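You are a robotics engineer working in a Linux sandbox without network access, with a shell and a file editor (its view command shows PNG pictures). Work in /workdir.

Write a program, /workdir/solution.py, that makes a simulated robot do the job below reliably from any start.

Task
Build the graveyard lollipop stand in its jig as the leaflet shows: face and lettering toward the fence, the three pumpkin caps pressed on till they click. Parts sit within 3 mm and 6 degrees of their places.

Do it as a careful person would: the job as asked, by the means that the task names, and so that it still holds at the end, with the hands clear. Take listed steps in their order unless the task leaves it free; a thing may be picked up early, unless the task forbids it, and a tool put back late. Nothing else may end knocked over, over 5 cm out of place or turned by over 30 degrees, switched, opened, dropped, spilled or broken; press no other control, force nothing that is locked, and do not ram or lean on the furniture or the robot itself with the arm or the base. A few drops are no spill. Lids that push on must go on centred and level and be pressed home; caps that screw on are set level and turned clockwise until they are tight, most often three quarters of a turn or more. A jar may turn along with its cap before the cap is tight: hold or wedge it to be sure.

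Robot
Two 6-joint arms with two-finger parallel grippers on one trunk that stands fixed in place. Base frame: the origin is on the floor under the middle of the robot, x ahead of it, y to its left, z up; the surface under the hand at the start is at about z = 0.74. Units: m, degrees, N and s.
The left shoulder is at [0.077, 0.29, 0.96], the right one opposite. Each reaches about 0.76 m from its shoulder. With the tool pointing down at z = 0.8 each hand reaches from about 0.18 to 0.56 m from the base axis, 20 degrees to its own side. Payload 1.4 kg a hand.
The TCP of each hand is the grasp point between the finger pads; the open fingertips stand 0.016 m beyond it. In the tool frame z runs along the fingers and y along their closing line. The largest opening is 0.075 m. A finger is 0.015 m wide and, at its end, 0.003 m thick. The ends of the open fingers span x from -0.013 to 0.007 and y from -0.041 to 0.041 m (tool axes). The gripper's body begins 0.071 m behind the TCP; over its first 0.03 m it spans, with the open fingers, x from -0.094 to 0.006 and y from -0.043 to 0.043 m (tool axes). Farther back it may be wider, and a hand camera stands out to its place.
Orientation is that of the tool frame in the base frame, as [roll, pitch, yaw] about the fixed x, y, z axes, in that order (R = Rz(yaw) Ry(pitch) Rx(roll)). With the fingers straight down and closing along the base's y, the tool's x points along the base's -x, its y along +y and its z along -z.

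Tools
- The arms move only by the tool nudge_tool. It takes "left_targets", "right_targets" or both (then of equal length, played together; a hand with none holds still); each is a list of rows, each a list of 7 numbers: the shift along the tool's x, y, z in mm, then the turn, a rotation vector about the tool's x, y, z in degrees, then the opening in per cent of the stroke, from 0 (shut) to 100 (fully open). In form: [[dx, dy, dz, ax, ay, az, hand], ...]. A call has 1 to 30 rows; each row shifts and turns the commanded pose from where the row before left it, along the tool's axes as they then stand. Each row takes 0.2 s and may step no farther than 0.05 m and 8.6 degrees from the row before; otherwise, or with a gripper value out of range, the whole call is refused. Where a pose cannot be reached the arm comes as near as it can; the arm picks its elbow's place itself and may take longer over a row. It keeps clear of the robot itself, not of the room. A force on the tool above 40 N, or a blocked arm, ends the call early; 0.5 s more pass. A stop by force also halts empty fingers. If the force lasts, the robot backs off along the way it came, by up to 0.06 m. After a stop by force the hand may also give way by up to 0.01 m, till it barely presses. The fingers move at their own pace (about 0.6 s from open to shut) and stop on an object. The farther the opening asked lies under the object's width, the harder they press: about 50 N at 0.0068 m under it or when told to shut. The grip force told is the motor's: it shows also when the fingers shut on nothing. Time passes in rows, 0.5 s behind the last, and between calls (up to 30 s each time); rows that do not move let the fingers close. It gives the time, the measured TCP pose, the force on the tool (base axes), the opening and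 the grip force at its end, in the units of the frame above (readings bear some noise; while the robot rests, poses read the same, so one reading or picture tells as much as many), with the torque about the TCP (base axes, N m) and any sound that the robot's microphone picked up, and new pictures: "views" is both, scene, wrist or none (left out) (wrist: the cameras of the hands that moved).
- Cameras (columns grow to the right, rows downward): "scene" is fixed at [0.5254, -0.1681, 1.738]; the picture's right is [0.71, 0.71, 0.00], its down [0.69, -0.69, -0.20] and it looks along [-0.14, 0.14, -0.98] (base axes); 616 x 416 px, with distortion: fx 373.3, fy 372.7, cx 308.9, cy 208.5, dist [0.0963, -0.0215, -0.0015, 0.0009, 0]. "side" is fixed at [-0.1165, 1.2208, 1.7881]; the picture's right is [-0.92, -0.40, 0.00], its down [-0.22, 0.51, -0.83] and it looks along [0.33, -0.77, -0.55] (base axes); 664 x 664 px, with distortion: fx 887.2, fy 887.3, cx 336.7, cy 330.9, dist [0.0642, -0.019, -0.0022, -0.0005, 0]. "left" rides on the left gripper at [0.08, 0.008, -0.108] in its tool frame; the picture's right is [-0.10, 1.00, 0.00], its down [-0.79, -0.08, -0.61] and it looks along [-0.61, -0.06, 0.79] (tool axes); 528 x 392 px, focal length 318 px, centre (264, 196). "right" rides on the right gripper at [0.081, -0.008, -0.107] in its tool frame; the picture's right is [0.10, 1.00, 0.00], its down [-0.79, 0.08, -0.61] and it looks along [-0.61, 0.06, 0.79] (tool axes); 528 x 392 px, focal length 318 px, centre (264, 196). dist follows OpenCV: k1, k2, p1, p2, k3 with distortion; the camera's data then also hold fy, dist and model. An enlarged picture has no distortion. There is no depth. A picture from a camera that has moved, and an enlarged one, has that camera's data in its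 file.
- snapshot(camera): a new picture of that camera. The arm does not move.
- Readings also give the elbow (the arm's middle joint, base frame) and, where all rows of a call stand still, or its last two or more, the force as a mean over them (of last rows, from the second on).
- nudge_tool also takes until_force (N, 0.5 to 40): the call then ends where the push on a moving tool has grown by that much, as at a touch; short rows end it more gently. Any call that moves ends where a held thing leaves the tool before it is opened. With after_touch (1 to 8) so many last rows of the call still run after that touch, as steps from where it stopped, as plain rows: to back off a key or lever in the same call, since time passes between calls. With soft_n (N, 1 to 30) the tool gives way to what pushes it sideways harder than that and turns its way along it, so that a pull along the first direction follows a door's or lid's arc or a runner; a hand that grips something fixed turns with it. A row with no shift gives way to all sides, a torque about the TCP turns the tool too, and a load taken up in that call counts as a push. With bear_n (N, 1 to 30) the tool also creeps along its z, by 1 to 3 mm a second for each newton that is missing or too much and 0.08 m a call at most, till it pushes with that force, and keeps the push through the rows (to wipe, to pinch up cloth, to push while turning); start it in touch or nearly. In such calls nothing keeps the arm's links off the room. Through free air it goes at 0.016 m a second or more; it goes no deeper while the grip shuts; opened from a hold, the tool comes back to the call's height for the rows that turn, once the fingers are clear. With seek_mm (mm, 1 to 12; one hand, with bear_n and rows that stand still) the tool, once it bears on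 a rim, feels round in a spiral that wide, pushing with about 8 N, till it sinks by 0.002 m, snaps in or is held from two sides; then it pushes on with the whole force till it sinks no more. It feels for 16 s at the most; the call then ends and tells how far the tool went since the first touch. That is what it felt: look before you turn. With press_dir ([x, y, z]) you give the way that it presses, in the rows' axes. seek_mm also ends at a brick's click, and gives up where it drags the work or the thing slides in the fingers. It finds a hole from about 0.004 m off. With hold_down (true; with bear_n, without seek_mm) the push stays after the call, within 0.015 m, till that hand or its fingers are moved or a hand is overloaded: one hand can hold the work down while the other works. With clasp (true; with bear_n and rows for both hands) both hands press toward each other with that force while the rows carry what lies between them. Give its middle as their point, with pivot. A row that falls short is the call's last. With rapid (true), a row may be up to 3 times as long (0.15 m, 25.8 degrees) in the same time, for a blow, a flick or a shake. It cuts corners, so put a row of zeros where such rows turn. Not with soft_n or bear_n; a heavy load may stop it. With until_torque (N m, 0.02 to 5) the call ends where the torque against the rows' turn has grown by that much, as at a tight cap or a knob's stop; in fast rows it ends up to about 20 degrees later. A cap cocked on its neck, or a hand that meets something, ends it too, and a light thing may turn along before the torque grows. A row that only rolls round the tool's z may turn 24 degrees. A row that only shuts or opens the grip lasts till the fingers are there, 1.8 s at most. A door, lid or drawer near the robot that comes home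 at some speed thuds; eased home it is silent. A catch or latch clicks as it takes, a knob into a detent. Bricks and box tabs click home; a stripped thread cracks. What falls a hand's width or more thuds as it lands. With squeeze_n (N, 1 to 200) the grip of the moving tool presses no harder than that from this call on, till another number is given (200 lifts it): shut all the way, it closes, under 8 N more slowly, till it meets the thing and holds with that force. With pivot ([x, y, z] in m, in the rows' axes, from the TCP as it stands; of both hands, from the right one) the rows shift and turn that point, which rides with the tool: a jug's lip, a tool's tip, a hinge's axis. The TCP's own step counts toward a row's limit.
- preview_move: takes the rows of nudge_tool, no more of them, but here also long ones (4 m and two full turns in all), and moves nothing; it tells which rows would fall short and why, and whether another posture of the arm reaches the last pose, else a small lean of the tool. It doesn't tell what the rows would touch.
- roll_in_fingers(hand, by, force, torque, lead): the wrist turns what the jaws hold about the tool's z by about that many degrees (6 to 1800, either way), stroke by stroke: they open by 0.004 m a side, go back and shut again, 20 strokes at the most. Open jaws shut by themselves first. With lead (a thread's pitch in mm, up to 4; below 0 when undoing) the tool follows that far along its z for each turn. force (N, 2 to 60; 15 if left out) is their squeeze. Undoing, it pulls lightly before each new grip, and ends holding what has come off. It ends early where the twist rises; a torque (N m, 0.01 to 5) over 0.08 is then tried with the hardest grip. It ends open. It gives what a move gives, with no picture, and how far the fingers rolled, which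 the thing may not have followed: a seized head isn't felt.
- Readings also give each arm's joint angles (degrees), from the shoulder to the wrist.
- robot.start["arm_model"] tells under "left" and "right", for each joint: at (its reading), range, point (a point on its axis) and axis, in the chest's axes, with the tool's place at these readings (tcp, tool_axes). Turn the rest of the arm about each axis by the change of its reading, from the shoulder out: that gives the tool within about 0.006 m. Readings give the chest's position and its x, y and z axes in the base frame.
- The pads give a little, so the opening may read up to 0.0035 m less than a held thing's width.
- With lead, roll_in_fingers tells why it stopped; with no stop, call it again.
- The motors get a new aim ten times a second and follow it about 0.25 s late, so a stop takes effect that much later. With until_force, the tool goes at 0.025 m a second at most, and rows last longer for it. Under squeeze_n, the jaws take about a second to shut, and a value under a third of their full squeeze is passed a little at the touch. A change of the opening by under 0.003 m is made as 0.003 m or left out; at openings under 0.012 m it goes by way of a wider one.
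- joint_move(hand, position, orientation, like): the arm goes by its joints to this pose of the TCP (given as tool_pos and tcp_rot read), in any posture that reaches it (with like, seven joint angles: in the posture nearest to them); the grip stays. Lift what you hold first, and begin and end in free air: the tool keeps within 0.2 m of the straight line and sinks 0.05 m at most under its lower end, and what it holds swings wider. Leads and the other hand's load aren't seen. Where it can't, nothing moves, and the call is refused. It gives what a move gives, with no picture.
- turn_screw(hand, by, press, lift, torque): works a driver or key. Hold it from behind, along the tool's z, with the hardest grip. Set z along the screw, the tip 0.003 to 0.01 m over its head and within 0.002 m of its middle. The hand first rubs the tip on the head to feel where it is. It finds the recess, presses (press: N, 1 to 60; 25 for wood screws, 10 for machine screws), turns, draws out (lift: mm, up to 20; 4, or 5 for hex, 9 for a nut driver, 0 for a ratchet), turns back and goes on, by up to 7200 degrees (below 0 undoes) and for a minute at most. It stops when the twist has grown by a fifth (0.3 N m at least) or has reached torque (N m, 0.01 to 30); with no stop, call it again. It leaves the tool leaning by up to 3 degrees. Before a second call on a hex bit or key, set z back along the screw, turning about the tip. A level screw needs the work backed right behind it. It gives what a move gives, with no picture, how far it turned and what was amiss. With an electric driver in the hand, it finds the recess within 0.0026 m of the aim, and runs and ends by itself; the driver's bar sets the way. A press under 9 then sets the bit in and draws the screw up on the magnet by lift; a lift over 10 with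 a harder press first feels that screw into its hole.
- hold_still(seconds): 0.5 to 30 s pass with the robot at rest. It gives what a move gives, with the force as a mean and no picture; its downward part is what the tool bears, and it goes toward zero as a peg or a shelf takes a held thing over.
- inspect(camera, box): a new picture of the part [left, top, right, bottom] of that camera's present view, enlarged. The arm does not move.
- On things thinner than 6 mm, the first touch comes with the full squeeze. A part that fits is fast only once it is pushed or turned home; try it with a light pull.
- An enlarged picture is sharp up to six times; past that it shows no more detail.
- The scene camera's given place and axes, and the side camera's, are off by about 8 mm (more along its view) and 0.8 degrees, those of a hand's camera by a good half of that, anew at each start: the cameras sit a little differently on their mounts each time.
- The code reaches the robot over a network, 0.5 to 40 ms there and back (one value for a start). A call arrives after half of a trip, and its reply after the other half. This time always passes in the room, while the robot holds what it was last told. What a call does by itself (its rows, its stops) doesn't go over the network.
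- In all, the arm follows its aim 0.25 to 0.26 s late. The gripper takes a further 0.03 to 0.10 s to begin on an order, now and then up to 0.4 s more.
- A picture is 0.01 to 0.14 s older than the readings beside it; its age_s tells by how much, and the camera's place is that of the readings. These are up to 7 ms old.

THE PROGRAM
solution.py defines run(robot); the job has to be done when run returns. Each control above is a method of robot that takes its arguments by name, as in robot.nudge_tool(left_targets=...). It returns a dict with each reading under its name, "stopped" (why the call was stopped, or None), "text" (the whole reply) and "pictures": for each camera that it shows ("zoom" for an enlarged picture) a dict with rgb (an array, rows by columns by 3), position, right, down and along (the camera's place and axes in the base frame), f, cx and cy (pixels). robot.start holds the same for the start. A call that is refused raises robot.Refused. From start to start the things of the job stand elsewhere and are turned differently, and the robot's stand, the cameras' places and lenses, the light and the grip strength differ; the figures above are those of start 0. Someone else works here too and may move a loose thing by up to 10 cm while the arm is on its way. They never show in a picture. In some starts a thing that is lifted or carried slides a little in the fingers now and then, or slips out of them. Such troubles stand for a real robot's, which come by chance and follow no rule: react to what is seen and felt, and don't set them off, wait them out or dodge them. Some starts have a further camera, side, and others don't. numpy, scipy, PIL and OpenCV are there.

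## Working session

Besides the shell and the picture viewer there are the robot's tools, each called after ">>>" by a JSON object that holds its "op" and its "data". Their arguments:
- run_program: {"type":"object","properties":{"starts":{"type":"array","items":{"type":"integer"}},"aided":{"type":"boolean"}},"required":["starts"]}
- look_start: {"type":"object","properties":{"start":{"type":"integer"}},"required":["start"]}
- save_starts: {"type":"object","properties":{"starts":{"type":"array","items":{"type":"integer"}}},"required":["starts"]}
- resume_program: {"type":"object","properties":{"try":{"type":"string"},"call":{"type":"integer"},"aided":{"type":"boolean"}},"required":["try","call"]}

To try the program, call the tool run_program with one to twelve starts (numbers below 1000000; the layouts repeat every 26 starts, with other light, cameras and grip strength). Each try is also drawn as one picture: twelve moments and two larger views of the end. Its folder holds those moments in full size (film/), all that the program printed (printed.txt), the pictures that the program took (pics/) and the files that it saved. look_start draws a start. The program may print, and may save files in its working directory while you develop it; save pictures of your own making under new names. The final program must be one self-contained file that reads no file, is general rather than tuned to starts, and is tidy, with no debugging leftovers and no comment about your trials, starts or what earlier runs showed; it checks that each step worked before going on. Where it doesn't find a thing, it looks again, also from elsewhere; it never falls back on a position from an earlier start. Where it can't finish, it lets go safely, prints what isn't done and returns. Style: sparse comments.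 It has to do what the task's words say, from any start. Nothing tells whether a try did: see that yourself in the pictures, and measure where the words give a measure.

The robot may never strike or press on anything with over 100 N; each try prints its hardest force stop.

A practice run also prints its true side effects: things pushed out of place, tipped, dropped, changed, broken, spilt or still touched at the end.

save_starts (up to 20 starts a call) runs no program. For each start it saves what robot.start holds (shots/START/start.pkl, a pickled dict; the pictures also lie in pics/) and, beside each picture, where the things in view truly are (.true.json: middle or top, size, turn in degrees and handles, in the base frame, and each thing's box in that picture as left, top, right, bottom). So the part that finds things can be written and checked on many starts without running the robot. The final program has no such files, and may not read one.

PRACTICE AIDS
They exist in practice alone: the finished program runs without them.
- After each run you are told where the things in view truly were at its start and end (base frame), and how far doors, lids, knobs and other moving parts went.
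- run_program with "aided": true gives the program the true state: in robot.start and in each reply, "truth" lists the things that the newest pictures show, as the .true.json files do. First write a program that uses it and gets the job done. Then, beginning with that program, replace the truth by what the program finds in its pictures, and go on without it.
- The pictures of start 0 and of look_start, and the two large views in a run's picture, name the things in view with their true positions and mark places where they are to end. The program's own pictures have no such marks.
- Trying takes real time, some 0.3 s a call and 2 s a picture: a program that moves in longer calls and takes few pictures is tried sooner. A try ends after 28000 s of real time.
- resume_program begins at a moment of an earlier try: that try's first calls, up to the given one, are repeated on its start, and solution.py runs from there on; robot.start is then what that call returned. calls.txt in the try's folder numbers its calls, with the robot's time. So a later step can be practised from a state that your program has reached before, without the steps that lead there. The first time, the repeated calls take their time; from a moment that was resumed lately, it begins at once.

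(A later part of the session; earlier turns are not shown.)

View /workdir/runs/053_start528/film.png

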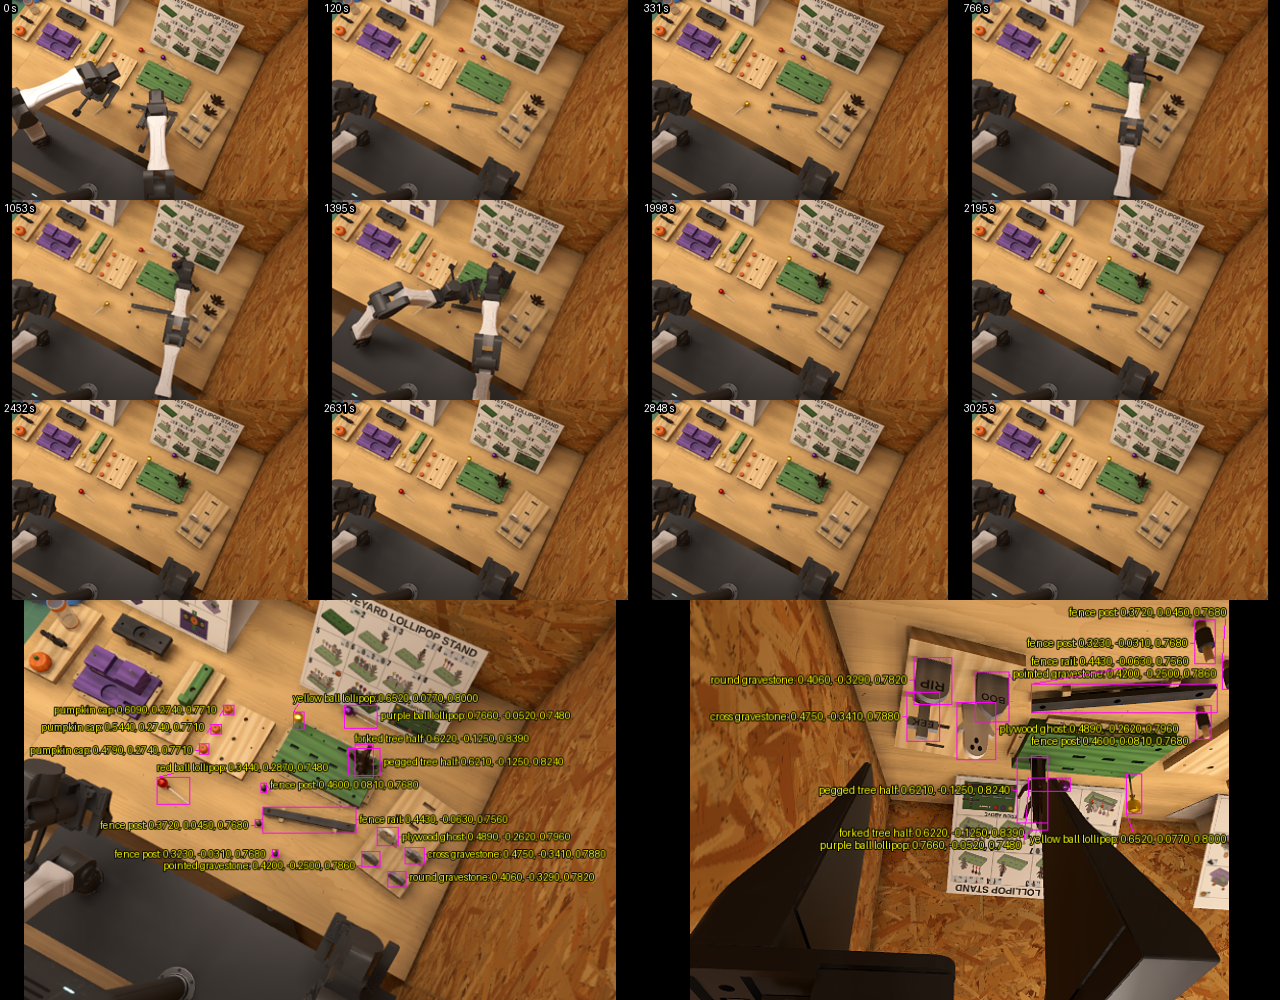

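```bash
cd /workdir && cat dev/early.py dev/trace.py; cat dev/harness.py; cat build.sh final.sh; ./build.sh dev/trace.py dev/early.py dev/harness.py; cat dev/rep.py; cat dev/log.py; cat dev/pics.py
```

```text
def _stop(s,step): raise Trouble('stop')
Job.begin=_stop
import builtins as _b, pickle as _pk, time as _tm
_log=open('trace.txt','w'); _said=[0]
def print(*a,**k):
    _b.print(*a,file=_log,flush=True)
    t=str(a[0])
    if not t.startswith(' ') and (_said[0]<8 or t[:5] in ('calls','Trace','Not d','The s') or 'Error' in t): _said[0]+=1; _b.print(*a)
def mmdeg(M): return twist(M)*np.repeat([1000,57.3],3)
_Fit=Fit; _nfit=[0]; _quiet=[0]
def overlay(view,shape,pose,blockers):
    im=np.ascontiguousarray((255*(view.raw[:,:,::-1]/255)**0.7).astype(np.uint8))
    o=Outline(shape,pose,view,blockers,200)
    for uv,k in zip(o.uv,o.kind): cv2.circle(im,(int((uv[0]-.5)*16),int((uv[1]-.5)*16)),10,[(255,255,0),(255,0,255),(0,255,255)][k],-1,cv2.LINE_AA,4)
    return cv2.resize(im,(528,392))
class Fit(_Fit):
    def __init__(s,shape,guess,views,blockers=(),start=None):
        _Fit.__init__(s,shape,guess,views,blockers,start)
        if _quiet[0]: return
        _nfit[0]+=1
        kind=[k for k,v in SHAPES.items() if v is shape]+['?']
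        if kind[0]!='base' or s.points and (s.support<0.7 or s.points<150):
            print(f'      fit {_nfit[0]} {kind[0]} sup {s.support:.2f} n {s.points} z {s.z.round(1)} sd {s.guess.spread(s.pose[:3,3])*1000:.2f}')
            if s.support>0.45 and kind[0]!='base':
              with open('edges.pkl','ab') as f:
                for v in views:
                    pose=v.eye.pose@inv(s.eyes[v.eye])@s.pose; o=Outline(shape,pose,v,blockers,300)
                    if len(o) and v.f>600:
                        off,st=o.match(12); L=inv(pose)@v.eye.pose; ray=np.c_[(o.uv+off[:,None]*o.normal-v.centre)/v.f,np.ones(len(o))]@L[:3,:3].T
                        inn=sample(v.logs,(o.uv+(off-5*np.where(o.kind==MARK,-1,1))[:,None]*o.normal)[None])[0]
                        _pk.dump((kind[0],_nfit[0],o.X,o.kind,o.material,L[:3,3],unit(ray),st,inn,s.guess.spread(s.pose[:3,3])),f)
            I=[overlay(v,shape,v.eye.pose@inv(s.eyes[v.eye])@s.pose,blockers) for v in views[-6:]]
            I+=[I[0]*0]*(len(I)%2)
            cv2.imwrite(f'fit_{_nfit[0]:03d}_{kind[0]}.jpg',np.hstack([np.vstack(I[k:k+2]) for k in range(0,len(I),2)]),[cv2.IMWRITE_JPEG_QUALITY,80])
def _trace(self,tag,a,pose,goal,arm):
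    if tag=='result': M=inv(goal)@pose; print(f'    result {a*1000:.1f}',(M[:3,3]*1000).round(1),f'lean {M[0,2]*57.3:.1f} {M[1,2]*57.3:.1f} yaw {heading(M):.0f}'); return
    print(f'    {tag}',np.round(np.array(a)*(1 if tag=='push' else 1000),1),mmdeg(inv(goal)@pose).round(1) if tag!='push' else (arm.pose[:3,3]*1000).round(1),'F',arm.force,'w',round(arm.width*1000,1),'CLICK' if self.rig.clicked else '')
Hands.trace=_trace
Survey.trace=lambda s,p,f: print('    find',p.kind,f and (round(f.merit,2),(apply(inv(s.rig.base.pose)@f.pose,anchor(p.kind))*1000).round(),round(angle(f.pose[:3,2],UP))))
def _wrap(cls,name,show):
    f=getattr(cls,name)
    def g(self,*a,**k):
        print(f'  [{self.rig.robot.n}] {name}',show(self,*a,**k)); return f(self,*a,**k)
    setattr(cls,name,g)
def _desc(pose,g): return f"tilt {angle((pose@g)[:3,2],-UP):.0f} at {(apply(g,[0,0,0.007])*1000).round()}"
_wrap(Hands,'pick',lambda s,part,g,*a:f'{g.arm.hand} {part.kind} w{g.width*1000:.0f} play {g.play*1000:.0f} '+_desc(part.pose,g.pose))
_wrap(Hands,'hand_over',lambda s,g,p:f'to {g.arm.hand} w{g.width*1000:.0f} '+_desc(np.eye(4),g.pose)+f' gap {hands_gap(s.rig.other(g.arm).hold(),g)*1000:.1f}')
_wrap(Hands,'insert',lambda s,arm,st,t:f'{arm.hand} '+_desc(st.goal(s.rig.base.pose),inv(arm.grip)))
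_wrap(Hands,'let_go',lambda s,arm,*o:f'{arm.hand} w {arm.width*1000:.1f} F {arm.force}')
_wrap(Hands,'examine',lambda s,p,*a:f'{p.kind} {(apply(inv(s.rig.base.pose)@p.pose,anchor(p.kind))*1000).round()} tilt {angle(p.pose[:3,2],UP):.0f}')
for _n in ('set_down','present'): _wrap(Hands,_n,lambda s,arm,p:arm.hand)
for _n in ('seek','reseat','review','recover','confirm'): _wrap(Job,_n,lambda s,*a:'')
_upd=Survey.update
def _update(s,view,wanted):
    _quiet[0]=1; _upd(s,view,wanted); _quiet[0]=0
    im=np.ascontiguousarray(view.raw[:,:,::-1])
    for t in s.rig.loose():
        if t.kind in SHAPES:
            for uv in Outline(t.shape,t.pose,view,s.rig.blockers(t),60).uv: cv2.circle(im,(int(uv[0]),int(uv[1])),1,(255,255,0),-1)
    cv2.imwrite(f'survey_{s.rig.robot.n:04d}.jpg',im,[cv2.IMWRITE_JPEG_QUALITY,80])
    print(f'  [{s.rig.robot.n}] survey lost:',[t.kind for t in s.rig.things if t.lost])
Survey.update=_update
def _begin(s,step):
    k=s.steps.index(step); print(' STEP',k,step.kind); checkpoint(s,k)
Job.begin=_begin
_work=Job.work
def _w(s): checkpoint(s,'w'); _work(s)
Job.work=_w
import pickle as _pk, time as _tm, traceback as _tb
CAP=4500
class Logged:
    def __init__(s,robot):
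        s._r=robot; s.start=robot.start; s.Refused=robot.Refused; s.n=0; s.f=open('log.pkl','wb'); s.t0=_tm.time(); s.wait=0; s.put('start',{},robot.start)
    def put(s,name,kw,r):
        r=dict(r)
        if r.get('pictures'): r['pictures']={k:dict(p,rgb=cv2.imencode('.jpg',p['rgb'],[cv2.IMWRITE_JPEG_QUALITY,97])[1]) for k,p in r['pictures'].items()}
        _pk.dump((name,kw,r),s.f); s.f.flush()
    def __getattr__(s,name):
        def call(**kw):
            if s.n>CAP: raise SystemError('call cap')
            t=_tm.time(); r=getattr(s._r,name)(**kw); s.wait+=_tm.time()-t; s.n+=1; s.put(name,kw,r); s.last=r; return r
        return call
class _P(_pk.Pickler):
    def persistent_id(s,o):
        if isinstance(o,Logged): return ('robot',)
        if isinstance(o,Evidence): return ('none',)
        if isinstance(o,np.ndarray) and o.dtype==np.uint8 and o.ndim==3: return ('jpg',cv2.imencode('.jpg',o,[cv2.IMWRITE_JPEG_QUALITY,93])[1].tobytes())
        if isinstance(o,Shape):
            for k,v in SHAPES.items():
                if v is o: return ('shape',k)
        if isinstance(o,type) and globals().get(o.__name__) is o: return ('class',o.__name__)
class _U(_pk.Unpickler):
    def persistent_load(s,p): return None if p[0]=='none' else cv2.imdecode(np.frombuffer(p[1],np.uint8),1) if p[0]=='jpg' else s.robot if p[0]=='robot' else SHAPES[p[1]] if p[0]=='shape' else globals()[p[1]]
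def checkpoint(job,tag):
    with open(f'state_{tag}.pkl','wb') as f: _P(f).dump((job.rig.robot.n,job))
    print(f'  checkpoint {tag} call {job.rig.robot.n}')
def restore(robot,run,tag):
    import glob
    u=_U(open(glob.glob(f'/workdir/runs/{run}/state_{tag}.pkl')[0],'rb')); u.robot=robot; n,job=u.load()
    for a in job.rig.arms: a.sent=getattr(a,'sent',a.aim)
    for s in job.steps: s.doubted=False
    for t in job.rig.things: t.past=getattr(t,'past',None); t.evidence=None
    job.survey.latest=getattr(job.survey,'latest',None)
    if robot is not None:
        robot.n=n; was=[a.reading for a in job.rig.arms]; job.rig.note(robot.start); print('restored',[round(norm((a.reading-w)[:3,3])*1000,2) for a,w in zip(job.rig.arms,was)])
    return job
_run=run
def run(robot):
    np.set_printoptions(precision=3,suppress=True,linewidth=200)
    L=Logged(robot)
    try: _run(L)
    except Exception: print('Traceback',_tb.format_exc()[-350:])
    print('calls',L.n,'real',round(_tm.time()-L.t0),'in calls',round(L.wait))
#!/bin/bash
# build.sh [dev files...]: concatenates the sources (and dev files) into solution.py
cd /workdir; cat src/[0-9]*.py "$@" > solution.py; python3 -m py_compile solution.py && wc -l solution.py
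#!/bin/bash
# final.sh: the program without its development lines
cd /workdir; cat src/[0-9]*.py | grep -v "# dev$" > solution.py; python3 -m py_compile solution.py && wc -l solution.py
3046 solution.py
exec(open('/workdir/dev/off.py').read())
from log import load
from pics import getpic, sheet
_quiet[0]=1
def sync(job,L,i):
    """readings as of call i"""
    j=i
    while 'left_tool_pos' not in L[j][2]: j-=1
    job.rig.note(L[j][2])
def views_at(job,L,i,zoom=True):
    """snapshot i and the inspect that follows"""
    assert L[i][0]=='snapshot',L[i][0]
    sync(job,L,i); arm=[a for a in job.rig.arms if a.hand==L[i][1]['camera']][0]
    v=View(getpic(L,i),job.rig.eye(arm)); V=[v]
    if zoom and L[i+1][0]=='inspect': V.append(View(getpic(L,i+1),v.eye))
    return arm,V
def snaps(L,a,b): return [i for i in range(a,min(b,len(L))) if L[i][0]=='snapshot' and L[i][1]['camera']!='scene']
def show_fit(fit,views=None,crop=True):
    shape,V,bl=fit.seen; I=[]
    for v in views or V:
        pose=fit.seen_by(v); uv=v.project(apply(pose,np.vstack(shape.corners))); c=(uv.max(0)+uv.min(0))/2; h=max((uv.max(0)-uv.min(0))/(1.33,1))*0.65+4
        k=392/(2*h); M=np.array([[k,0,264-k*(c[0]-.5)],[0,k,196-k*(c[1]-.5)]])
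        im=cv2.warpAffine(np.ascontiguousarray((255*(v.raw[:,:,::-1]/255)**0.7).astype(np.uint8)),M,(528,392),flags=cv2.INTER_CUBIC)
        o=Outline(shape,pose,v,bl,200)
        for p,kk in zip(o.uv,o.kind):
            p=M@np.r_[p-.5,1]; cv2.circle(im,(int(p[0]*16),int(p[1]*16)),16,[(255,255,0),(255,0,255),(0,255,255)][kk],-1,cv2.LINE_AA,4)
        I.append(im)
    return I
import pickle,sys,glob,numpy as np
np.set_printoptions(precision=3,suppress=True,linewidth=200)
def load(run):
    f=open(glob.glob(f'/workdir/runs/{run}/log.pkl')[0],'rb'); L=[]
    while True:
        try: L.append(pickle.load(f))
        except Exception: return L
if __name__=='__main__':
    L=load(sys.argv[1]); a,b=int(sys.argv[2]),int(sys.argv[3])
    for i,(n,kw,r) in list(enumerate(L))[a:b]:
        h=[x for x in ('left','right') if x+'_targets' in kw]
        if n!='nudge_tool': print(i,n,{k:v for k,v in kw.items()}); continue
        h=h[0]; print(i,h,len(kw[h+'_targets']),'pos',np.array(r[h+'_tool_pos']),'q',np.array(r[h+'_joint angles']).round(),'F',r[h+'_ft_force'],'w',r[h+'_grip_width'],r['stopped'] or '',r.get('heard') or '')
        if len(sys.argv)>4: print('   ',r['text'][:int(sys.argv[4])])
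import sys,cv2,numpy as np; sys.path.insert(0,'/workdir/dev')
from log import load
def getpic(L,i):
    p=list(L[i][2]['pictures'].values())[0]; return dict(p,rgb=cv2.imdecode(p['rgb'],1))
def sheet(I,cols,name='/tmp/s.png',size=(396,294)):
    I=[cv2.resize(i,size,interpolation=cv2.INTER_AREA) for i in I]; I+=[I[0]*0]*(-len(I)%cols)
    cv2.imwrite(name,np.vstack([np.hstack(I[k:k+cols]) for k in range(0,len(I),cols)]))
if __name__=='__main__':
    L=load(sys.argv[1]); kinds=sys.argv[4].split(',') if len(sys.argv)>4 else ['inspect']
    I=[]
    for i in range(int(sys.argv[2]),int(sys.argv[3])):
        if L[i][0] in kinds and L[i][1]['camera']!='scene':
            p=getpic(L,i); im=np.ascontiguousarray((255*(p['rgb'][:,:,::-1]/255)**0.7).astype(np.uint8))
            cv2.putText(im,f"{i} {L[i][1]['camera']} f{p['f']:.0f}",(5,20),0,0.7,(255,255,255),2); I.append(im)
    print(len(I)); sheet(I[:20],4)
```

>>> {"op": "run_program", "data": {"starts": [528,533,788,793]}}

```text
start 528: the program ran to its end; ended at 675 s after 404 calls; force stops 0; side effects: none; picture: runs/054_start528/film.png
truly, at the start (base frame, m): pegged tree half middle [0.551, -0.314, 0.816], turned -100.0 degrees; forked tree half middle [0.618, -0.326, 0.817], turned -100.0 degrees; round gravestone middle [0.406, -0.329, 0.782], turned -100.0 degrees; cross gravestone middle [0.475, -0.341, 0.788], turned -100.0 degrees; pointed gravestone middle [0.42, -0.25, 0.786], turned -100.0 degrees; plywood ghost middle [0.489, -0.262, 0.796], turned -100.0 degrees; fence post middle [0.323, -0.031, 0.768], turned 158.0 degrees; fence post middle [0.372, 0.045, 0.768], turned -68.0 degrees; fence post middle [0.46, 0.081, 0.768], turned 7.0 degrees; fence rail middle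 [0.443, -0.063, 0.756], turned -73.0 degrees; yellow ball lollipop middle [0.321, 0.185, 0.748], turned 66.0 degrees; purple ball lollipop middle [0.717, -0.001, 0.748], turned 161.0 degrees; red ball lollipop middle [0.716, 0.126, 0.748], turned -172.0 degrees; pumpkin cap middle [0.479, 0.274, 0.771], turned -90.0 degrees; pumpkin cap middle [0.544, 0.274, 0.771], turned -90.0 degrees; pumpkin cap middle [0.609, 0.274, 0.771], turned -90.0 degrees
truly, at the end (base frame, m): pegged tree half middle [0.551, -0.314, 0.816], turned -100.0 degrees; forked tree half middle [0.618, -0.326, 0.817], turned -100.0 degrees; round gravestone middle [0.406, -0.329, 0.782], turned -100.0 degrees; cross gravestone middle [0.475, -0.341, 0.788], turned -100.0 degrees; pointed gravestone middle [0.42, -0.25, 0.786], turned -100.0 degrees; plywood ghost middle [0.489, -0.262, 0.796], turned -100.0 degrees; fence post middle [0.323, -0.031, 0.768], turned 158.0 degrees; fence post middle [0.372, 0.045, 0.768], turned -68.0 degrees; fence post middle [0.46, 0.081, 0.768], turned 7.0 degrees; fence rail middle [0.443, -0.063, 0.756], turned -73.0 degrees; yellow ball lollipop middle [0.321, 0.185, 0.748], turned 66.0 degrees; purple ball lollipop middle [0.338, 0.293, 0.748], turned -8.0 degrees; red ball lollipop middle [0.31, -0.141, 0.748], turned 86.0 degrees; pumpkin cap middle [0.479, 0.274, 0.771], turned -90.0 degrees; pumpkin cap middle [0.544, 0.274, 0.771], turned -90.0 degrees; pumpkin cap middle [0.609, 0.274, 0.771], turned -90.0 degrees
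no proper hold of the purple
stop
Not done: pegged, forked, yellow, purple, red, ghost, round, pointed, cross, post, post, post, rail, cap, cap, cap
calls 404 real 626 in calls 416

start 533: the program ran to its end; ended at 424 s after 242 calls; force stops 0; side effects: none; picture: runs/054_start533/film.png
truly, at the start (base frame, m): pegged tree half middle [0.546, -0.364, 0.816], turned -97.0 degrees; forked tree half middle [0.614, -0.372, 0.817], turned -97.0 degrees; round gravestone middle [0.402, -0.386, 0.782], turned -97.0 degrees; cross gravestone middle [0.472, -0.395, 0.788], turned -97.0 degrees; pointed gravestone middle [0.412, -0.307, 0.786], turned -97.0 degrees; plywood ghost middle [0.481, -0.315, 0.796], turned -97.0 degrees; fence post middle [0.431, 0.029, 0.768], turned -167.0 degrees; fence post middle [0.44, 0.157, 0.768], turned 84.0 degrees; fence post middle [0.728, 0.194, 0.768], turned -150.0 degrees; fence rail middle [0.473, -0.085, 0.756], turned -90.0 degrees; yellow ball lollipop middle [0.301, 0.052, 0.748], turned 134.0 degrees; purple ball lollipop middle [0.718, -0.052, 0.752], turned 50.0 degrees; red ball lollipop middle [0.382, -0.087, 0.748], turned -110.0 degrees; pumpkin cap middle [0.524, 0.214, 0.771], turned -90.0 degrees; pumpkin cap middle [0.589, 0.214, 0.771], turned -90.0 degrees; pumpkin cap middle [0.654, 0.214, 0.771], turned -90.0 degrees
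truly, at the end (base frame, m): pegged tree half middle [0.546, -0.364, 0.816], turned -97.0 degrees; forked tree half middle [0.614, -0.372, 0.817], turned -97.0 degrees; round gravestone middle [0.402, -0.386, 0.782], turned -97.0 degrees; cross gravestone middle [0.472, -0.395, 0.788], turned -97.0 degrees; pointed gravestone middle [0.412, -0.307, 0.786], turned -97.0 degrees; plywood ghost middle [0.481, -0.315, 0.796], turned -97.0 degrees; fence post middle [0.431, 0.029, 0.768], turned -167.0 degrees; fence post middle [0.44, 0.157, 0.768], turned 84.0 degrees; fence post middle [0.728, 0.194, 0.768], turned -150.0 degrees; fence rail middle [0.473, -0.085, 0.756], turned -90.0 degrees; yellow ball lollipop middle [0.301, 0.052, 0.748], turned 134.0 degrees; purple ball lollipop middle [0.316, -0.197, 0.748], turned 160.0 degrees; red ball lollipop middle [0.382, -0.087, 0.748], turned -110.0 degrees; pumpkin cap middle [0.524, 0.214, 0.771], turned -90.0 degrees; pumpkin cap middle [0.589, 0.214, 0.771], turned -90.0 degrees; pumpkin cap middle [0.654, 0.214, 0.771], turned -90.0 degrees
stop
Not done: pegged, forked, yellow, purple, red, ghost, round, pointed, cross, post, post, post, rail, cap, cap, cap
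calls 242 real 392 in calls 257

start 788: the program ran to its end; ended at 1137 s after 649 calls; force stops 0; side effects: none; picture: runs/054_start788/film.png
truly, at the start (base frame, m): pegged tree half middle [0.551, -0.314, 0.816], turned -100.0 degrees; forked tree half middle [0.618, -0.326, 0.817], turned -100.0 degrees; round gravestone middle [0.406, -0.329, 0.782], turned -100.0 degrees; cross gravestone middle [0.475, -0.341, 0.788], turned -100.0 degrees; pointed gravestone middle [0.42, -0.25, 0.786], turned -100.0 degrees; plywood ghost middle [0.489, -0.263, 0.796], turned -100.0 degrees; fence post middle [0.323, -0.031, 0.768], turned 158.0 degrees; fence post middle [0.372, 0.045, 0.768], turned -68.0 degrees; fence post middle [0.46, 0.081, 0.768], turned 7.0 degrees; fence rail middle [0.443, -0.064, 0.756], turned -73.0 degrees; yellow ball lollipop middle [0.321, 0.185, 0.748], turned 66.0 degrees; purple ball lollipop middle [0.717, -0.001, 0.748], turned 161.0 degrees; red ball lollipop middle [0.716, 0.126, 0.748], turned -172.0 degrees; pumpkin cap middle [0.479, 0.274, 0.771], turned -90.0 degrees; pumpkin cap middle [0.544, 0.274, 0.771], turned -90.0 degrees; pumpkin cap middle [0.609, 0.274, 0.771], turned -90.0 degrees
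truly, at the end (base frame, m): pegged tree half middle [0.551, -0.314, 0.816], turned -100.0 degrees; forked tree half middle [0.618, -0.326, 0.817], turned -100.0 degrees; round gravestone middle [0.406, -0.329, 0.782], turned -100.0 degrees; cross gravestone middle [0.475, -0.341, 0.788], turned -100.0 degrees; pointed gravestone middle [0.42, -0.25, 0.786], turned -100.0 degrees; plywood ghost middle [0.489, -0.263, 0.796], turned -100.0 degrees; fence post middle [0.323, -0.031, 0.768], turned 158.0 degrees; fence post middle [0.372, 0.045, 0.768], turned -68.0 degrees; fence post middle [0.46, 0.081, 0.768], turned 7.0 degrees; fence rail middle [0.443, -0.064, 0.756], turned -73.0 degrees; yellow ball lollipop middle [0.321, 0.185, 0.748], turned 66.0 degrees; purple ball lollipop middle [0.314, -0.147, 0.748], turned -25.0 degrees; red ball lollipop middle [0.345, 0.286, 0.748], turned 168.0 degrees; pumpkin cap middle [0.479, 0.274, 0.771], turned -90.0 degrees; pumpkin cap middle [0.544, 0.274, 0.771], turned -90.0 degrees; pumpkin cap middle [0.609, 0.274, 0.771], turned -90.0 degrees
out of reach
out of reach
out of reach
out of reach
out of reach
no proper hold of the purple
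no proper hold of the purple
stop
Not done: pegged, forked, yellow, purple, red, ghost, round, pointed, cross, post, post, post, rail, cap, cap, cap
calls 649 real 1004 in calls 661

start 793: the program ran to its end; ended at 412 s after 231 calls; force stops 0; side effects: none; picture: runs/054_start793/film.png
truly, at the start (base frame, m): pegged tree half middle [0.546, -0.364, 0.816], turned -97.0 degrees; forked tree half middle [0.614, -0.372, 0.817], turned -97.0 degrees; round gravestone middle [0.402, -0.386, 0.782], turned -97.0 degrees; cross gravestone middle [0.472, -0.395, 0.788], turned -97.0 degrees; pointed gravestone middle [0.412, -0.307, 0.786], turned -97.0 degrees; plywood ghost middle [0.481, -0.315, 0.796], turned -97.0 degrees; fence post middle [0.431, 0.029, 0.768], turned -167.0 degrees; fence post middle [0.44, 0.157, 0.768], turned 84.0 degrees; fence post middle [0.728, 0.194, 0.768], turned -150.0 degrees; fence rail middle [0.473, -0.085, 0.756], turned -90.0 degrees; yellow ball lollipop middle [0.301, 0.052, 0.748], turned 134.0 degrees; purple ball lollipop middle [0.718, -0.052, 0.752], turned 50.0 degrees; red ball lollipop middle [0.382, -0.087, 0.748], turned -110.0 degrees; pumpkin cap middle [0.524, 0.214, 0.771], turned -90.0 degrees; pumpkin cap middle [0.589, 0.214, 0.771], turned -90.0 degrees; pumpkin cap middle [0.654, 0.214, 0.771], turned -90.0 degrees
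truly, at the end (base frame, m): pegged tree half middle [0.546, -0.364, 0.816], turned -97.0 degrees; forked tree half middle [0.614, -0.372, 0.817], turned -97.0 degrees; round gravestone middle [0.402, -0.386, 0.782], turned -97.0 degrees; cross gravestone middle [0.472, -0.395, 0.788], turned -97.0 degrees; pointed gravestone middle [0.412, -0.307, 0.786], turned -97.0 degrees; plywood ghost middle [0.481, -0.315, 0.796], turned -97.0 degrees; fence post middle [0.431, 0.029, 0.768], turned -167.0 degrees; fence post middle [0.44, 0.157, 0.768], turned 84.0 degrees; fence post middle [0.728, 0.194, 0.768], turned -150.0 degrees; fence rail middle [0.473, -0.085, 0.756], turned -90.0 degrees; yellow ball lollipop middle [0.301, 0.052, 0.748], turned 134.0 degrees; purple ball lollipop middle [0.309, -0.193, 0.748], turned 148.0 degrees; red ball lollipop middle [0.382, -0.087, 0.748], turned -110.0 degrees; pumpkin cap middle [0.524, 0.214, 0.771], turned -90.0 degrees; pumpkin cap middle [0.589, 0.214, 0.771], turned -90.0 degrees; pumpkin cap middle [0.654, 0.214, 0.771], turned -90.0 degrees
stop
Not done: pegged, forked, yellow, purple, red, ghost, round, pointed, cross, post, post, post, rail, cap, cap, cap
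calls 231 real 380 in calls 242
```

```bash
cd /workdir; for s in 528 788 533 793; do echo == $s; grep -v "fit .* base" runs/054_start$s/trace.txt | cut -c1-170; done
```

```text
== 528
    find rail (np.float64(0.91), array([-159.,  -29.,  -12.]), 1)
    find yellow (np.float64(0.99), array([-245.,  204.,  -15.]), 83)
    find purple (np.float64(0.97), array([127.,  71., -15.]), 83)
    find red (np.float64(0.99), array([108., 199., -15.]), 83)
    find post (np.float64(0.64), array([-229.,   79.,   -3.]), 0)
    find post (np.float64(0.64), array([-278.,    3.,   -3.]), 0)
    find post (np.float64(0.55), array([-141.,  115.,   -3.]), 0)
    find cap (np.float64(0.82), array([-122.,  308.,    1.]), 0)
    find cap (np.float64(0.81), array([-57., 309.,   1.]), 0)
    find cap (np.float64(0.79), array([  8., 309.,   1.]), 0)
  [135] survey lost: []
  checkpoint w call 135
  [143] survey lost: []
  [143] examine purple [127.  71. -15.] tilt 83
      fit 28 purple sup 0.95 n 857 z [-0.   0.1  0.   0.  -0.1 -0. ] sd 1.83
      fit 29 purple sup 0.94 n 853 z [ 0.4 -0.3  0.1  0.1 -0.1 -0.6] sd 1.88
      fit 30 purple sup 0.50 n 764 z [ 0.3 -0.1  0.1  0.1 -0.1  0.4] sd 1.73
      fit 31 purple sup 0.90 n 861 z [-0.5  0.6  0.1 -1.1 -0.   3.5] sd 2.71
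      fit 32 purple sup 0.36 n 759 z [ 0.3 -0.3  0.3 -0.2 -0.3  0.5] sd 2.06
      stretched 9.9
      rough (0.014, 0.0025) inf
  [157] pick left purple w4 play 11 tilt 51 at [-6.  2. 61.]
      fit 33 purple sup 0.96 n 434 z [-0.3  0.2  0.4 -0.2  0.2 -0. ] sd 1.39
      fit 34 purple sup 0.95 n 1289 z [ 0.  -0.2 -0.1 -0.  -0.  -0.1] sd 0.92
      fit 35 purple sup 0.15 n 385 z [ 0.1 -0.2  0.6  0.4 -0.1 -0.1] sd 1.98
    shut [-1.3  0.  -1.2] [-0.  -1.8  1.2  0.1 -0.1 -0. ] F [ 0.7 -0.8 -0.5] w 0.0 
  [184] let_go left w 0.0 F [ 0.7 -0.8 -0.5]
no proper hold of the purple
  [192] recover 
    find purple (np.float64(0.95), array([165.,  49., -15.]), 83)
  [205] survey lost: []
  [205] examine purple [165.  49. -15.] tilt 83
      fit 37 purple sup 0.93 n 838 z [-0.  -0.  -0.1 -0.1 -0.1 -0. ] sd 1.73
      fit 38 purple sup 0.93 n 839 z [ 0.3  0.   0.  -0.  -0.2 -0.3] sd 1.71
      fit 39 purple sup 0.54 n 672 z [0.1 0.1 0.2 0.7 0.  0.2] sd 2.07
      fit 40 purple sup 0.53 n 682 z [ 0.2  0.8  0.  -0.6  0.2 -0.3] sd 2.14
      fit 41 purple sup 0.60 n 334 z [ 0.2 -0.8 -0.1  0.1  0.2 -0. ] sd 4.75
      stretched 13.3
      rough (0.014, 0.0025) inf
  [220] pick right purple w4 play 8 tilt 52 at [-6.  1. 25.]
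      fit 42 purple sup 0.89 n 424 z [ 0.1  0.5  0.2 -0.3  0.2  0.5] sd 2.38
      fit 43 purple sup 0.92 n 1276 z [-0.3 -0.4 -0.2  0.4 -0.4 -0.2] sd 1.07
      fit 44 purple sup 0.57 n 414 z [ 0.2 -0.1 -1.3  0.5 -1.6  2.8] sd 1.64
    shut [-2.9 -0.   0.1] [-1.8 -2.8  0.7  1.  -0.4 -0.1] F [0.9 0.5 1.1] w 1.3 
  [255] present right
      fit 45 purple sup 0.83 n 596 z [ 0.3  0.8 -0.6  0.4 -2.6  1. ] sd 1.09
  [265] set_down right
    down 0 [-2.7 -0.   3.2 -0.2 -0.8 -0.3] F [-0.8 -1.1 -0.1] w 2.4 
  [275] let_go right w 2.4 F [-0.8 -1.1 -0.1]
  [296] survey lost: []
  [304] survey lost: []
  [304] examine red [108. 199. -15.] tilt 83
      fit 48 red sup 0.92 n 895 z [-0.1  0.2  0.  -0.   0.1 -0.1] sd 1.50
      fit 49 red sup 0.92 n 896 z [ 0.4 -0.2  0.1  0.   0.1 -0.3] sd 1.50
      fit 50 red sup 0.92 n 900 z [-0.5 -0.3  0.  -0.1 -0.4  4.5] sd 1.74
      fit 51 red sup 0.83 n 832 z [ 0.4 -0.2  0.   2.3  1.9 -2.1] sd 2.11
      fit 52 red sup 0.37 n 763 z [ 0.6 -0.4 -0.4  0.2 -0.1  1. ] sd 1.77
      stretched 0.7
      rough (0.014, 0.0025) inf
  [318] pick left red w26 play 30 tilt 45 at [-1.  2. 89.]
      fit 53 red sup 0.91 n 562 z [ 0.1  0.  -0.2  0.  -0.1  0. ] sd 1.44
      fit 54 red sup 0.93 n 1461 z [-0.  0.  0.  0. -0. -0.] sd 0.88
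      fit 55 red sup 0.94 n 473 z [-0.3 -0.1 -0.2 -0.1 -0.1  0.1] sd 1.06
      fit 56 red sup 0.94 n 450 z [-0.2 -0.3  0.1  0.  -0.1  0.1] sd 1.09
      fit 57 red sup 0.94 n 463 z [ 0.1  0.1  0.1 -0.  -0.  -0.1] sd 1.08
    shut [ 0.2 -0.  -0.1] [ 0.7 -1.3 -0.3  0.1  0.2 -0.1] F [1.9 0.2 0.3] w 26.6 
  [360] present left
      fit 58 red sup 0.93 n 779 z [-0.1 -0.2  0.  -0.1  0.2 -0.1] sd 1.24
  [372] set_down left
    down 0 [-0.8 -0.8 -0.7  0.1  0.2 -0.4] F [-0.6 -0.5  0.4] w 26.6 
  [385] let_go left w 26.6 F [-0.6 -0.5  0.4]
  [404] survey lost: []
stop
Not done: pegged, forked, yellow, purple, red, ghost, round, pointed, cross, post, post, post, rail, cap, cap, cap
calls 404 real 626 in calls 416
== 788
    find rail (np.float64(0.88), array([-159.,  -29.,  -12.]), 1)
    find yellow (np.float64(1.0), array([-245.,  205.,  -15.]), 83)
    find purple (np.float64(0.98), array([126.,  71., -15.]), 83)
    find red (np.float64(1.02), array([108., 199., -15.]), 83)
    find post (np.float64(0.76), array([-278.,    4.,   -3.]), 0)
    find post (np.float64(0.73), array([-229.,   80.,   -3.]), 0)
    find post (np.float64(0.7), array([-140.,  116.,   -3.]), 0)
    find cap (np.float64(0.89), array([  8., 309.,   1.]), 0)
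    find cap (np.float64(0.89), array([-122.,  309.,    1.]), 0)
    find cap (np.float64(0.88), array([-57., 309.,   1.]), 0)
  [137] survey lost: []
  checkpoint w call 137
  [142] survey lost: []
  [142] examine purple [126.  71. -15.] tilt 83
      fit 28 purple sup 0.94 n 898 z [-0.3  0.2  0.2  0.  -0.   0.1] sd 1.75
      fit 29 purple sup 0.95 n 894 z [ 0.6 -0.3  0.2  0.1  0.1 -0.6] sd 1.75
      fit 30 purple sup 0.46 n 742 z [ 0.5 -0.1  0.2  0.  -0.   0.4] sd 2.14
      fit 31 purple sup 0.38 n 789 z [ 0.1 -0.3  0.4 -1.  -0.7  0.8] sd 2.02
      fit 32 purple sup 0.93 n 902 z [ 0.1  0.1  0.3 -0.7 -0.3  3.9] sd 2.67
      stretched 9.8
      rough (0.014, 0.0025) inf
  [156] pick left purple w26 play 12 tilt 51 at [-4.  3. 90.]
      fit 33 purple sup 0.98 n 202 z [ 0.2  0.1 -0.3 -0.2  0.1 -0. ] sd 2.78
      fit 34 purple sup 0.95 n 1097 z [-0.1  0.  -0.   0.1 -0.  -0. ] sd 1.32
out of reach
  [168] recover 
  [178] survey lost: []
  [178] examine purple [126.  72. -15.] tilt 83
      fit 36 purple sup 0.93 n 771 z [ 0.2  0.   0.1 -0.1  0.  -0.1] sd 1.60
      fit 37 purple sup 0.93 n 781 z [ 0.2  0.   0.1 -0.2 -0.2  0.4] sd 1.89
      fit 38 purple sup 0.44 n 819 z [ 1.1  0.1 -0.5 -0.5  0.   0.1] sd 1.62
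      fit 39 purple sup 0.44 n 562 z [ 0.6 -0.1 -0.1 -0.3  1.   0.1] sd 2.73
      fit 40 purple sup 0.35 n 681 z [-0.2 -0.2 -0.3 -0.3 -0.3  1.1] sd 1.86
      stretched 9.9
      rough (0.014, 0.0025) inf
  [193] pick left purple w26 play 7 tilt 51 at [-4.  4. 91.]
      fit 41 purple sup 0.97 n 213 z [ 0.  -0.4 -0.3  0.   0.1 -0. ] sd 2.79
      fit 42 purple sup 0.94 n 981 z [0.  0.  0.  0.  0.1 0. ] sd 1.27
out of reach
  [207] recover 
  [217] survey lost: []
  [217] examine purple [126.  71. -15.] tilt 83
      fit 44 purple sup 0.98 n 845 z [-0.2  0.1  0.3  0.1 -0.   0.1] sd 1.64
      fit 45 purple sup 0.97 n 851 z [-0.2  0.1  0.2  0.1 -0.1  0.6] sd 1.63
      fit 46 purple sup 0.50 n 733 z [ 0.2 -0.1  0.2 -0.6 -0.   0. ] sd 1.81
      fit 47 purple sup 0.95 n 851 z [ 0.9 -0.3  0.   0.4  0.3 -4.2] sd 2.12
      fit 48 purple sup 0.95 n 848 z [-0.6  0.1  0.2 -0.6 -0.2  5.2] sd 2.25
      stretched 12.3
      rough (0.014, 0.0025) inf
  [232] pick left purple w26 play 9 tilt 52 at [-3.  2. 92.]
      fit 49 purple sup 0.98 n 168 z [ 0.2  0.4 -0.1 -0.1  0.1  0.1] sd 2.82
      fit 50 purple sup 0.98 n 1017 z [-0.2 -0.  -0.   0.2  0.   0. ] sd 1.26
      fit 51 purple sup 0.81 n 184 z [ 0.8 -1.8  0.7  0.8 -0.1 -0.5] sd 1.87
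out of reach
  [255] recover 
  [265] survey lost: []
  [265] examine purple [127.  69. -12.] tilt 81
      fit 53 purple sup 0.97 n 890 z [ 0.1  0.1 -0.5 -0.4  0.4 -1. ] sd 1.55
      fit 54 purple sup 0.96 n 898 z [-0.3  0.1  0.1  0.1  0.4  0.6] sd 1.69
      fit 55 purple sup 0.46 n 791 z [ 1.2  0.7 -0.2 -0.5  0.   0.5] sd 2.52
      fit 56 purple sup 0.46 n 729 z [ 0.8  0.8 -0.3  0.6 -0.6 -0.9] sd 2.37
      fit 57 purple sup 0.43 n 553 z [-0.1 -0.2 -0.1  0.  -0.2  0.1] sd 2.31
      stretched 7.5
      rough (0.014, 0.0025) inf
  [280] pick left purple w26 play 8 tilt 52 at [-4.  3. 91.]
      fit 58 purple sup 0.97 n 258 z [-0.2  0.  -0.8 -0.   0.1 -0. ] sd 2.76
      fit 59 purple sup 0.96 n 1153 z [ 0.2  0.1 -0.1  0.1  0.1 -0.1] sd 1.22
out of reach
  [293] recover 
  [303] survey lost: []
  [303] examine purple [127.  70. -15.] tilt 83
      fit 61 purple sup 0.94 n 842 z [ 0.  -0.1  0.3  0.1  0.1  0. ] sd 1.55
      fit 62 purple sup 0.93 n 845 z [ 0.4 -0.5  0.2  0.1  0.  -0.6] sd 1.54
      fit 63 purple sup 0.48 n 767 z [ 0.4 -0.3 -0.  -1.1  0.1  0.2] sd 1.81
      fit 64 purple sup 0.34 n 808 z [ 0.4 -0.5  0.1 -2.4 -0.9  1.8] sd 2.63
      fit 65 purple sup 0.90 n 858 z [-0.4  0.2  0.1 -0.7 -0.   3.8] sd 2.71
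      stretched 8.8
      rough (0.014, 0.0025) inf
  [318] pick left purple w26 play 8 tilt 52 at [-5.  3. 92.]
      fit 66 purple sup 0.98 n 213 z [ 0.1  0.1 -0.2 -0.   0.1  0.1] sd 2.82
      fit 67 purple sup 0.94 n 1060 z [-0.1  0.   0.   0.1  0.1 -0. ] sd 1.27
out of reach
  [330] recover 
  [340] survey lost: []
  [340] examine purple [128.  70. -15.] tilt 83
      fit 69 purple sup 0.97 n 908 z [-0.   0.   0.3 -0.  -0.   0. ] sd 1.73
      fit 70 purple sup 0.97 n 904 z [-0.  -0.4  0.3  0.2  0.3 -0.5] sd 1.72
      fit 71 purple sup 0.42 n 612 z [ 0.5 -0.4  0.3 -0.1 -0.5 -0.2] sd 2.46
      fit 72 purple sup 0.94 n 909 z [-0.9 -0.   0.2 -0.6 -0.4  4.1] sd 2.36
      fit 73 purple sup 0.33 n 816 z [ 0.4 -0.4  0.3 -0.7 -0.5  1.2] sd 2.50
      stretched 9.9
      rough (0.014, 0.0025) inf
  [355] pick left purple w26 play 7 tilt 52 at [-5.  4. 91.]
      fit 74 purple sup 0.96 n 278 z [ 0.1 -0.1 -0.3  0.   0.1  0.1] sd 2.67
      fit 75 purple sup 0.96 n 1183 z [-0.1  0.   0.   0.   0.  -0.1] sd 1.28
      fit 76 purple sup 0.26 n 116 z [-0.2 -0.1 -1.2 -0.7  0.3  0. ] sd 2.57
    shut [-4.6 -0.  -2. ] [-4.6 -7.1 -2.   1.  -0.7 -0.3] F [-0.9  1.6  0.6] w 32.8 
  [376] let_go left w 32.8 F [-0.9  1.6  0.6]
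no proper hold of the purple
  [384] recover 
    find purple (np.float64(0.93), array([160.,  50., -15.]), 83)
  [394] survey lost: []
  [394] examine purple [160.  50. -15.] tilt 83
      fit 78 purple sup 0.95 n 887 z [ 0.  -0.1 -0.2  0.1  0.   0. ] sd 1.59
      fit 79 purple sup 0.96 n 889 z [ 0.5 -0.1 -0.1  0.2  0.1 -0.6] sd 1.58
      fit 80 purple sup 0.70 n 702 z [-0.3 -0.1  0.4  0.6  0.1  0.6] sd 2.61
      fit 81 purple sup 0.63 n 680 z [-0.1  1.  -0.  -0.6  0.2  0.2] sd 3.24
      fit 82 purple sup 0.58 n 345 z [ 0.4 -0.5  0.4  0.2  0.6 -0.3] sd 3.99
      stretched 17.1
      rough (0.014, 0.0025) inf
  [409] pick right purple w4 play 8 tilt 53 at [-7.  1. 34.]
      fit 83 purple sup 0.81 n 446 z [-0.1  0.7  0.3 -0.1  0.   0.2] sd 2.50
      fit 84 purple sup 0.89 n 1337 z [-0.3 -0.5  0.2  0.1 -0.1 -0.1] sd 1.08
      fit 85 purple sup 0.22 n 389 z [-0.   0.1  0.7  0.1  0.  -0.2] sd 1.65
    shut [-1.5 -0.  -0.8] [-0.5 -1.2 -0.7 -0.1  0.   0. ] F [-1.3 -0.5  0.6] w 0.0 
  [442] let_go right w 0.0 F [-1.3 -0.5  0.6]
no proper hold of the purple
  [450] recover 
    find purple (np.float64(0.88), array([109.,  75., -15.]), 83)
  [460] survey lost: []
  [460] examine purple [109.  75. -15.] tilt 83
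      fit 87 purple sup 0.96 n 811 z [-0.4  0.1  0.4  0.2 -0.4  0.2] sd 1.76
      fit 88 purple sup 0.95 n 813 z [ 0.   0.1  0.3  0.1 -0.4  1. ] sd 1.75
      fit 89 purple sup 0.93 n 800 z [ 0.9 -0.3  0.4  0.8  0.1 -3.5] sd 2.15
      fit 90 purple sup 0.57 n 645 z [ 0.2 -0.   0.1  0.  -0.  -0. ] sd 3.44
      fit 91 purple sup 0.69 n 824 z [-0.1  0.2  0.4  0.3  0.4  2.3] sd 2.33
      stretched 10.3
      rough (0.014, 0.0025) inf
  [474] pick left purple w26 play 28 tilt 52 at [-4.  0. 90.]
      fit 92 purple sup 0.98 n 93 z [ 0.1  0.1 -0.3 -0.1 -0.  -0.1] sd 3.39
      fit 93 purple sup 0.95 n 907 z [-0.1  0.  -0.   0.1 -0.2  0.1] sd 1.29
      fit 94 purple sup 0.00 n 0 z [0. 0. 0. 0. 0. 0.] sd 2.69
    shut [-0.1 -0.   0.1] [-0.6 -1.6  0.7  0.1 -0.4  0.2] F [ 2.1 -0.6  0.4] w 26.3 
  [503] present left
      fit 95 purple sup 0.95 n 1000 z [ 0.   0.3  0.8  0.1 -0.3 -0.2] sd 1.26
  [515] set_down left
    down 0 [-2.3 -3.9 -0.5 -0.1  0.2 -0.8] F [ 0.4 -0.7  0.1] w 26.3 
  [525] let_go left w 26.3 F [ 0.4 -0.7  0.1]
  [542] survey lost: []
  [547] survey lost: []
  [547] examine red [108. 199. -15.] tilt 83
      fit 98 red sup 0.98 n 811 z [-0.1  0.3  0.   0.  -0.4 -0.1] sd 1.51
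      fit 99 red sup 0.97 n 809 z [ 0.3  0.3 -0.   0.1 -0.4 -0.5] sd 1.51
      fit 100 red sup 0.38 n 810 z [ 1.6  2.3 -0.5 -0.8  0.   0.4] sd 3.85
      fit 101 red sup 0.30 n 779 z [ 0.5  0.5 -0.2 -0.5  0.1 -0. ] sd 3.22
      fit 102 red sup 0.39 n 884 z [-0.3  1.4 -0.3  0.6  0.1 -0.7] sd 3.01
      stretched 0.7
      rough (0.014, 0.0025) inf
  [562] pick left red w26 play 30 tilt 45 at [-0.  1. 90.]
      fit 103 red sup 0.94 n 563 z [ 0.  -0.  -0.4  0.1 -0.   0.1] sd 1.44
      fit 104 red sup 0.96 n 1368 z [-0.1  0.   0.  -0.  -0.2 -0.1] sd 0.91
      fit 105 red sup 0.97 n 480 z [-0.1 -0.3 -0.3 -0.  -0.1  0.2] sd 1.06
      fit 106 red sup 0.97 n 480 z [ 0.4  0.7 -0.1  0.  -0.  -0. ] sd 1.05
      fit 107 red sup 0.94 n 459 z [-0.1 -0.1  0.   0.  -0.   0. ] sd 1.07
    shut [-1.2  0.  -0.4] [-2.5  0.9 -0.6 -0.3 -0.1 -0.2] F [ 1.  -0.8 -0.5] w 26.5 
  [613] present left
      fit 108 red sup 0.93 n 808 z [ 0.2  0.2  0.1  0.5 -0.2  0.1] sd 1.18
  [625] set_down left
    down 0 [-2.2 -3.1  0.4 -0.3  0.8 -0.7] F [-1.5  0.9  4.9] w 26.5 
  [633] let_go left w 26.5 F [-1.5  0.9  4.9]
    fallen red 0.57
  [649] survey lost: []
stop
Not done: pegged, forked, yellow, purple, red, ghost, round, pointed, cross, post, post, post, rail, cap, cap, cap
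calls 649 real 1004 in calls 661
== 533
    find rail (np.float64(0.93), array([-128.,    0.,  -12.]), 1)
    find yellow (np.float64(0.94), array([-273.,  164.,  -15.]), 83)
    find purple (np.float64(0.93), array([146.,   8., -15.]), 83)
    find red (np.float64(1.0), array([-256.,   10.,  -15.]), 83)
    find post (np.float64(0.75), array([-170.,  114.,   -3.]), 0)
    find post (np.float64(0.74), array([127., 279.,  -3.]), 0)
    find post (np.float64(0.7), array([-161.,  242.,   -3.]), 0)
    find cap (np.float64(0.89), array([-77., 299.,   1.]), 0)
    find cap (np.float64(0.84), array([ 53., 298.,   1.]), 0)
    find cap (np.float64(0.83), array([-12., 298.,   1.]), 0)
  [135] survey lost: []
  checkpoint w call 135
  [141] survey lost: []
  [141] examine purple [146.   8. -15.] tilt 83
      fit 29 purple sup 0.95 n 822 z [ 0.1 -0.1 -0.   0.7  1.2  0.4] sd 1.47
      fit 30 purple sup 0.95 n 823 z [ 0.1 -0.1 -0.   0.7  1.2  1. ] sd 1.47
      fit 31 purple sup 0.59 n 856 z [ 1.   0.7 -0.1 -1.6 -0.1  3.3] sd 2.08
      fit 32 purple sup 0.52 n 476 z [ 0.3  0.1  0.2  0.  -0.5 -0.4] sd 2.56
      fit 33 purple sup 0.43 n 633 z [ 0.4  0.4  0.3 -0.2 -0.1 -0.3] sd 2.44
      stretched 4.1
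      rough (0.014, 0.0025) inf
  [155] pick right purple w4 play 12 tilt 46 at [-5. -3. 48.]
      fit 34 purple sup 0.89 n 296 z [-0.   0.   0.1 -0.  -0.  -0.1] sd 2.47
      fit 35 purple sup 0.93 n 1123 z [ 0.  -0.   0.  -0.   0.1  0.1] sd 1.19
      fit 36 purple sup 0.86 n 212 z [ 0.1  0.4  0.  -0.   0.  -0.1] sd 1.69
      fit 37 purple sup 0.95 n 198 z [-0.1  0.2 -0.4 -0.1 -0.1 -0. ] sd 1.69
      fit 38 purple sup 0.98 n 187 z [-0.1 -0.  -0.1 -0.   0.  -0. ] sd 1.68
    shut [-0.   0.  -2.1] [ 0.5 -1.2 -2.2 -0.1  0.   0.2] F [ 0.6 -0.6  0.8] w 2.7 
  [206] present right
      fit 39 purple sup 0.90 n 656 z [-0.2  0.  -0.3 -0.  -2.1 -0. ] sd 1.22
  [219] set_down right
    down 0 [ 0.5 -0.4  0.4  0.1  0.2 -0.2] F [-0.7 -0.4  4.6] w 2.5 
  [226] let_go right w 2.5 F [-0.7 -0.4  4.6]
  [242] survey lost: []
stop
Not done: pegged, forked, yellow, purple, red, ghost, round, pointed, cross, post, post, post, rail, cap, cap, cap
calls 242 real 392 in calls 257
== 793
    find rail (np.float64(0.92), array([-128.,    0.,  -12.]), 1)
    find yellow (np.float64(1.02), array([-273.,  164.,  -15.]), 83)
    find purple (np.float64(1.01), array([146.,   8., -15.]), 83)
    find red (np.float64(1.11), array([-256.,   11.,  -15.]), 83)
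    find post (np.float64(0.63), array([128., 279.,  -3.]), 0)
    find post (np.float64(0.63), array([-161.,  243.,   -3.]), 0)
    find post (np.float64(0.62), array([-170.,  115.,   -3.]), 0)
    find cap (np.float64(0.82), array([-12., 298.,   1.]), 0)
    find cap (np.float64(0.81), array([-77., 298.,   1.]), 0)
    find cap (np.float64(0.7), array([ 53., 298.,   1.]), 0)
  [137] survey lost: []
  checkpoint w call 137
  [145] survey lost: []
  [145] examine purple [146.   8. -15.] tilt 83
      fit 28 purple sup 0.91 n 924 z [-0.   0.  -0.1  0.6  1.3  0.7] sd 1.48
      fit 29 purple sup 0.91 n 926 z [-0.5  0.  -0.1  0.6  1.2  1. ] sd 1.45
      fit 30 purple sup 0.31 n 861 z [ 0.8  1.8 -0.1 -0.6 -0.3  0.8] sd 4.09
      fit 31 purple sup 0.44 n 565 z [-0.8  0.3  0.1 -0.  -0.6 -0.4] sd 2.22
      fit 32 purple sup 0.90 n 924 z [-0.5 -0.7  0.  -2.  -2.7 -4.4] sd 1.54
      stretched 4.3
      rough (0.014, 0.0025) inf
  [159] pick right purple w4 play 12 tilt 47 at [-5. -2. 49.]
      fit 33 purple sup 0.87 n 263 z [-0.1 -0.6  0.1 -0.2 -0.2 -0.2] sd 2.51
      fit 34 purple sup 0.90 n 1187 z [ 0. -0. -0. -0. -0.  0.] sd 1.13
      fit 35 purple sup 0.79 n 168 z [ 0.1 -0.4  0.6  0.1  0.2 -0.3] sd 1.67
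    shut [-0.6 -0.  -0.8] [ 1.1 -1.   0.1 -0.1 -0.  -0.3] F [ 0.7 -0.1 -0.3] w 3.0 
  [188] present right
      fit 36 purple sup 0.92 n 614 z [-0.4  0.2  0.1 -0.1  0.  -0. ] sd 1.16
  [200] set_down right
    down 0 [ 0.3 -0.9  0.6  0.3  0.  -0.2] F [-0.1 -0.6  2.7] w 3.0 
  [212] let_go right w 3.0 F [-0.1 -0.6  2.7]
  [231] survey lost: []
stop
Not done: pegged, forked, yellow, purple, red, ghost, round, pointed, cross, post, post, post, rail, cap, cap, cap
calls 231 real 380 in calls 242
```

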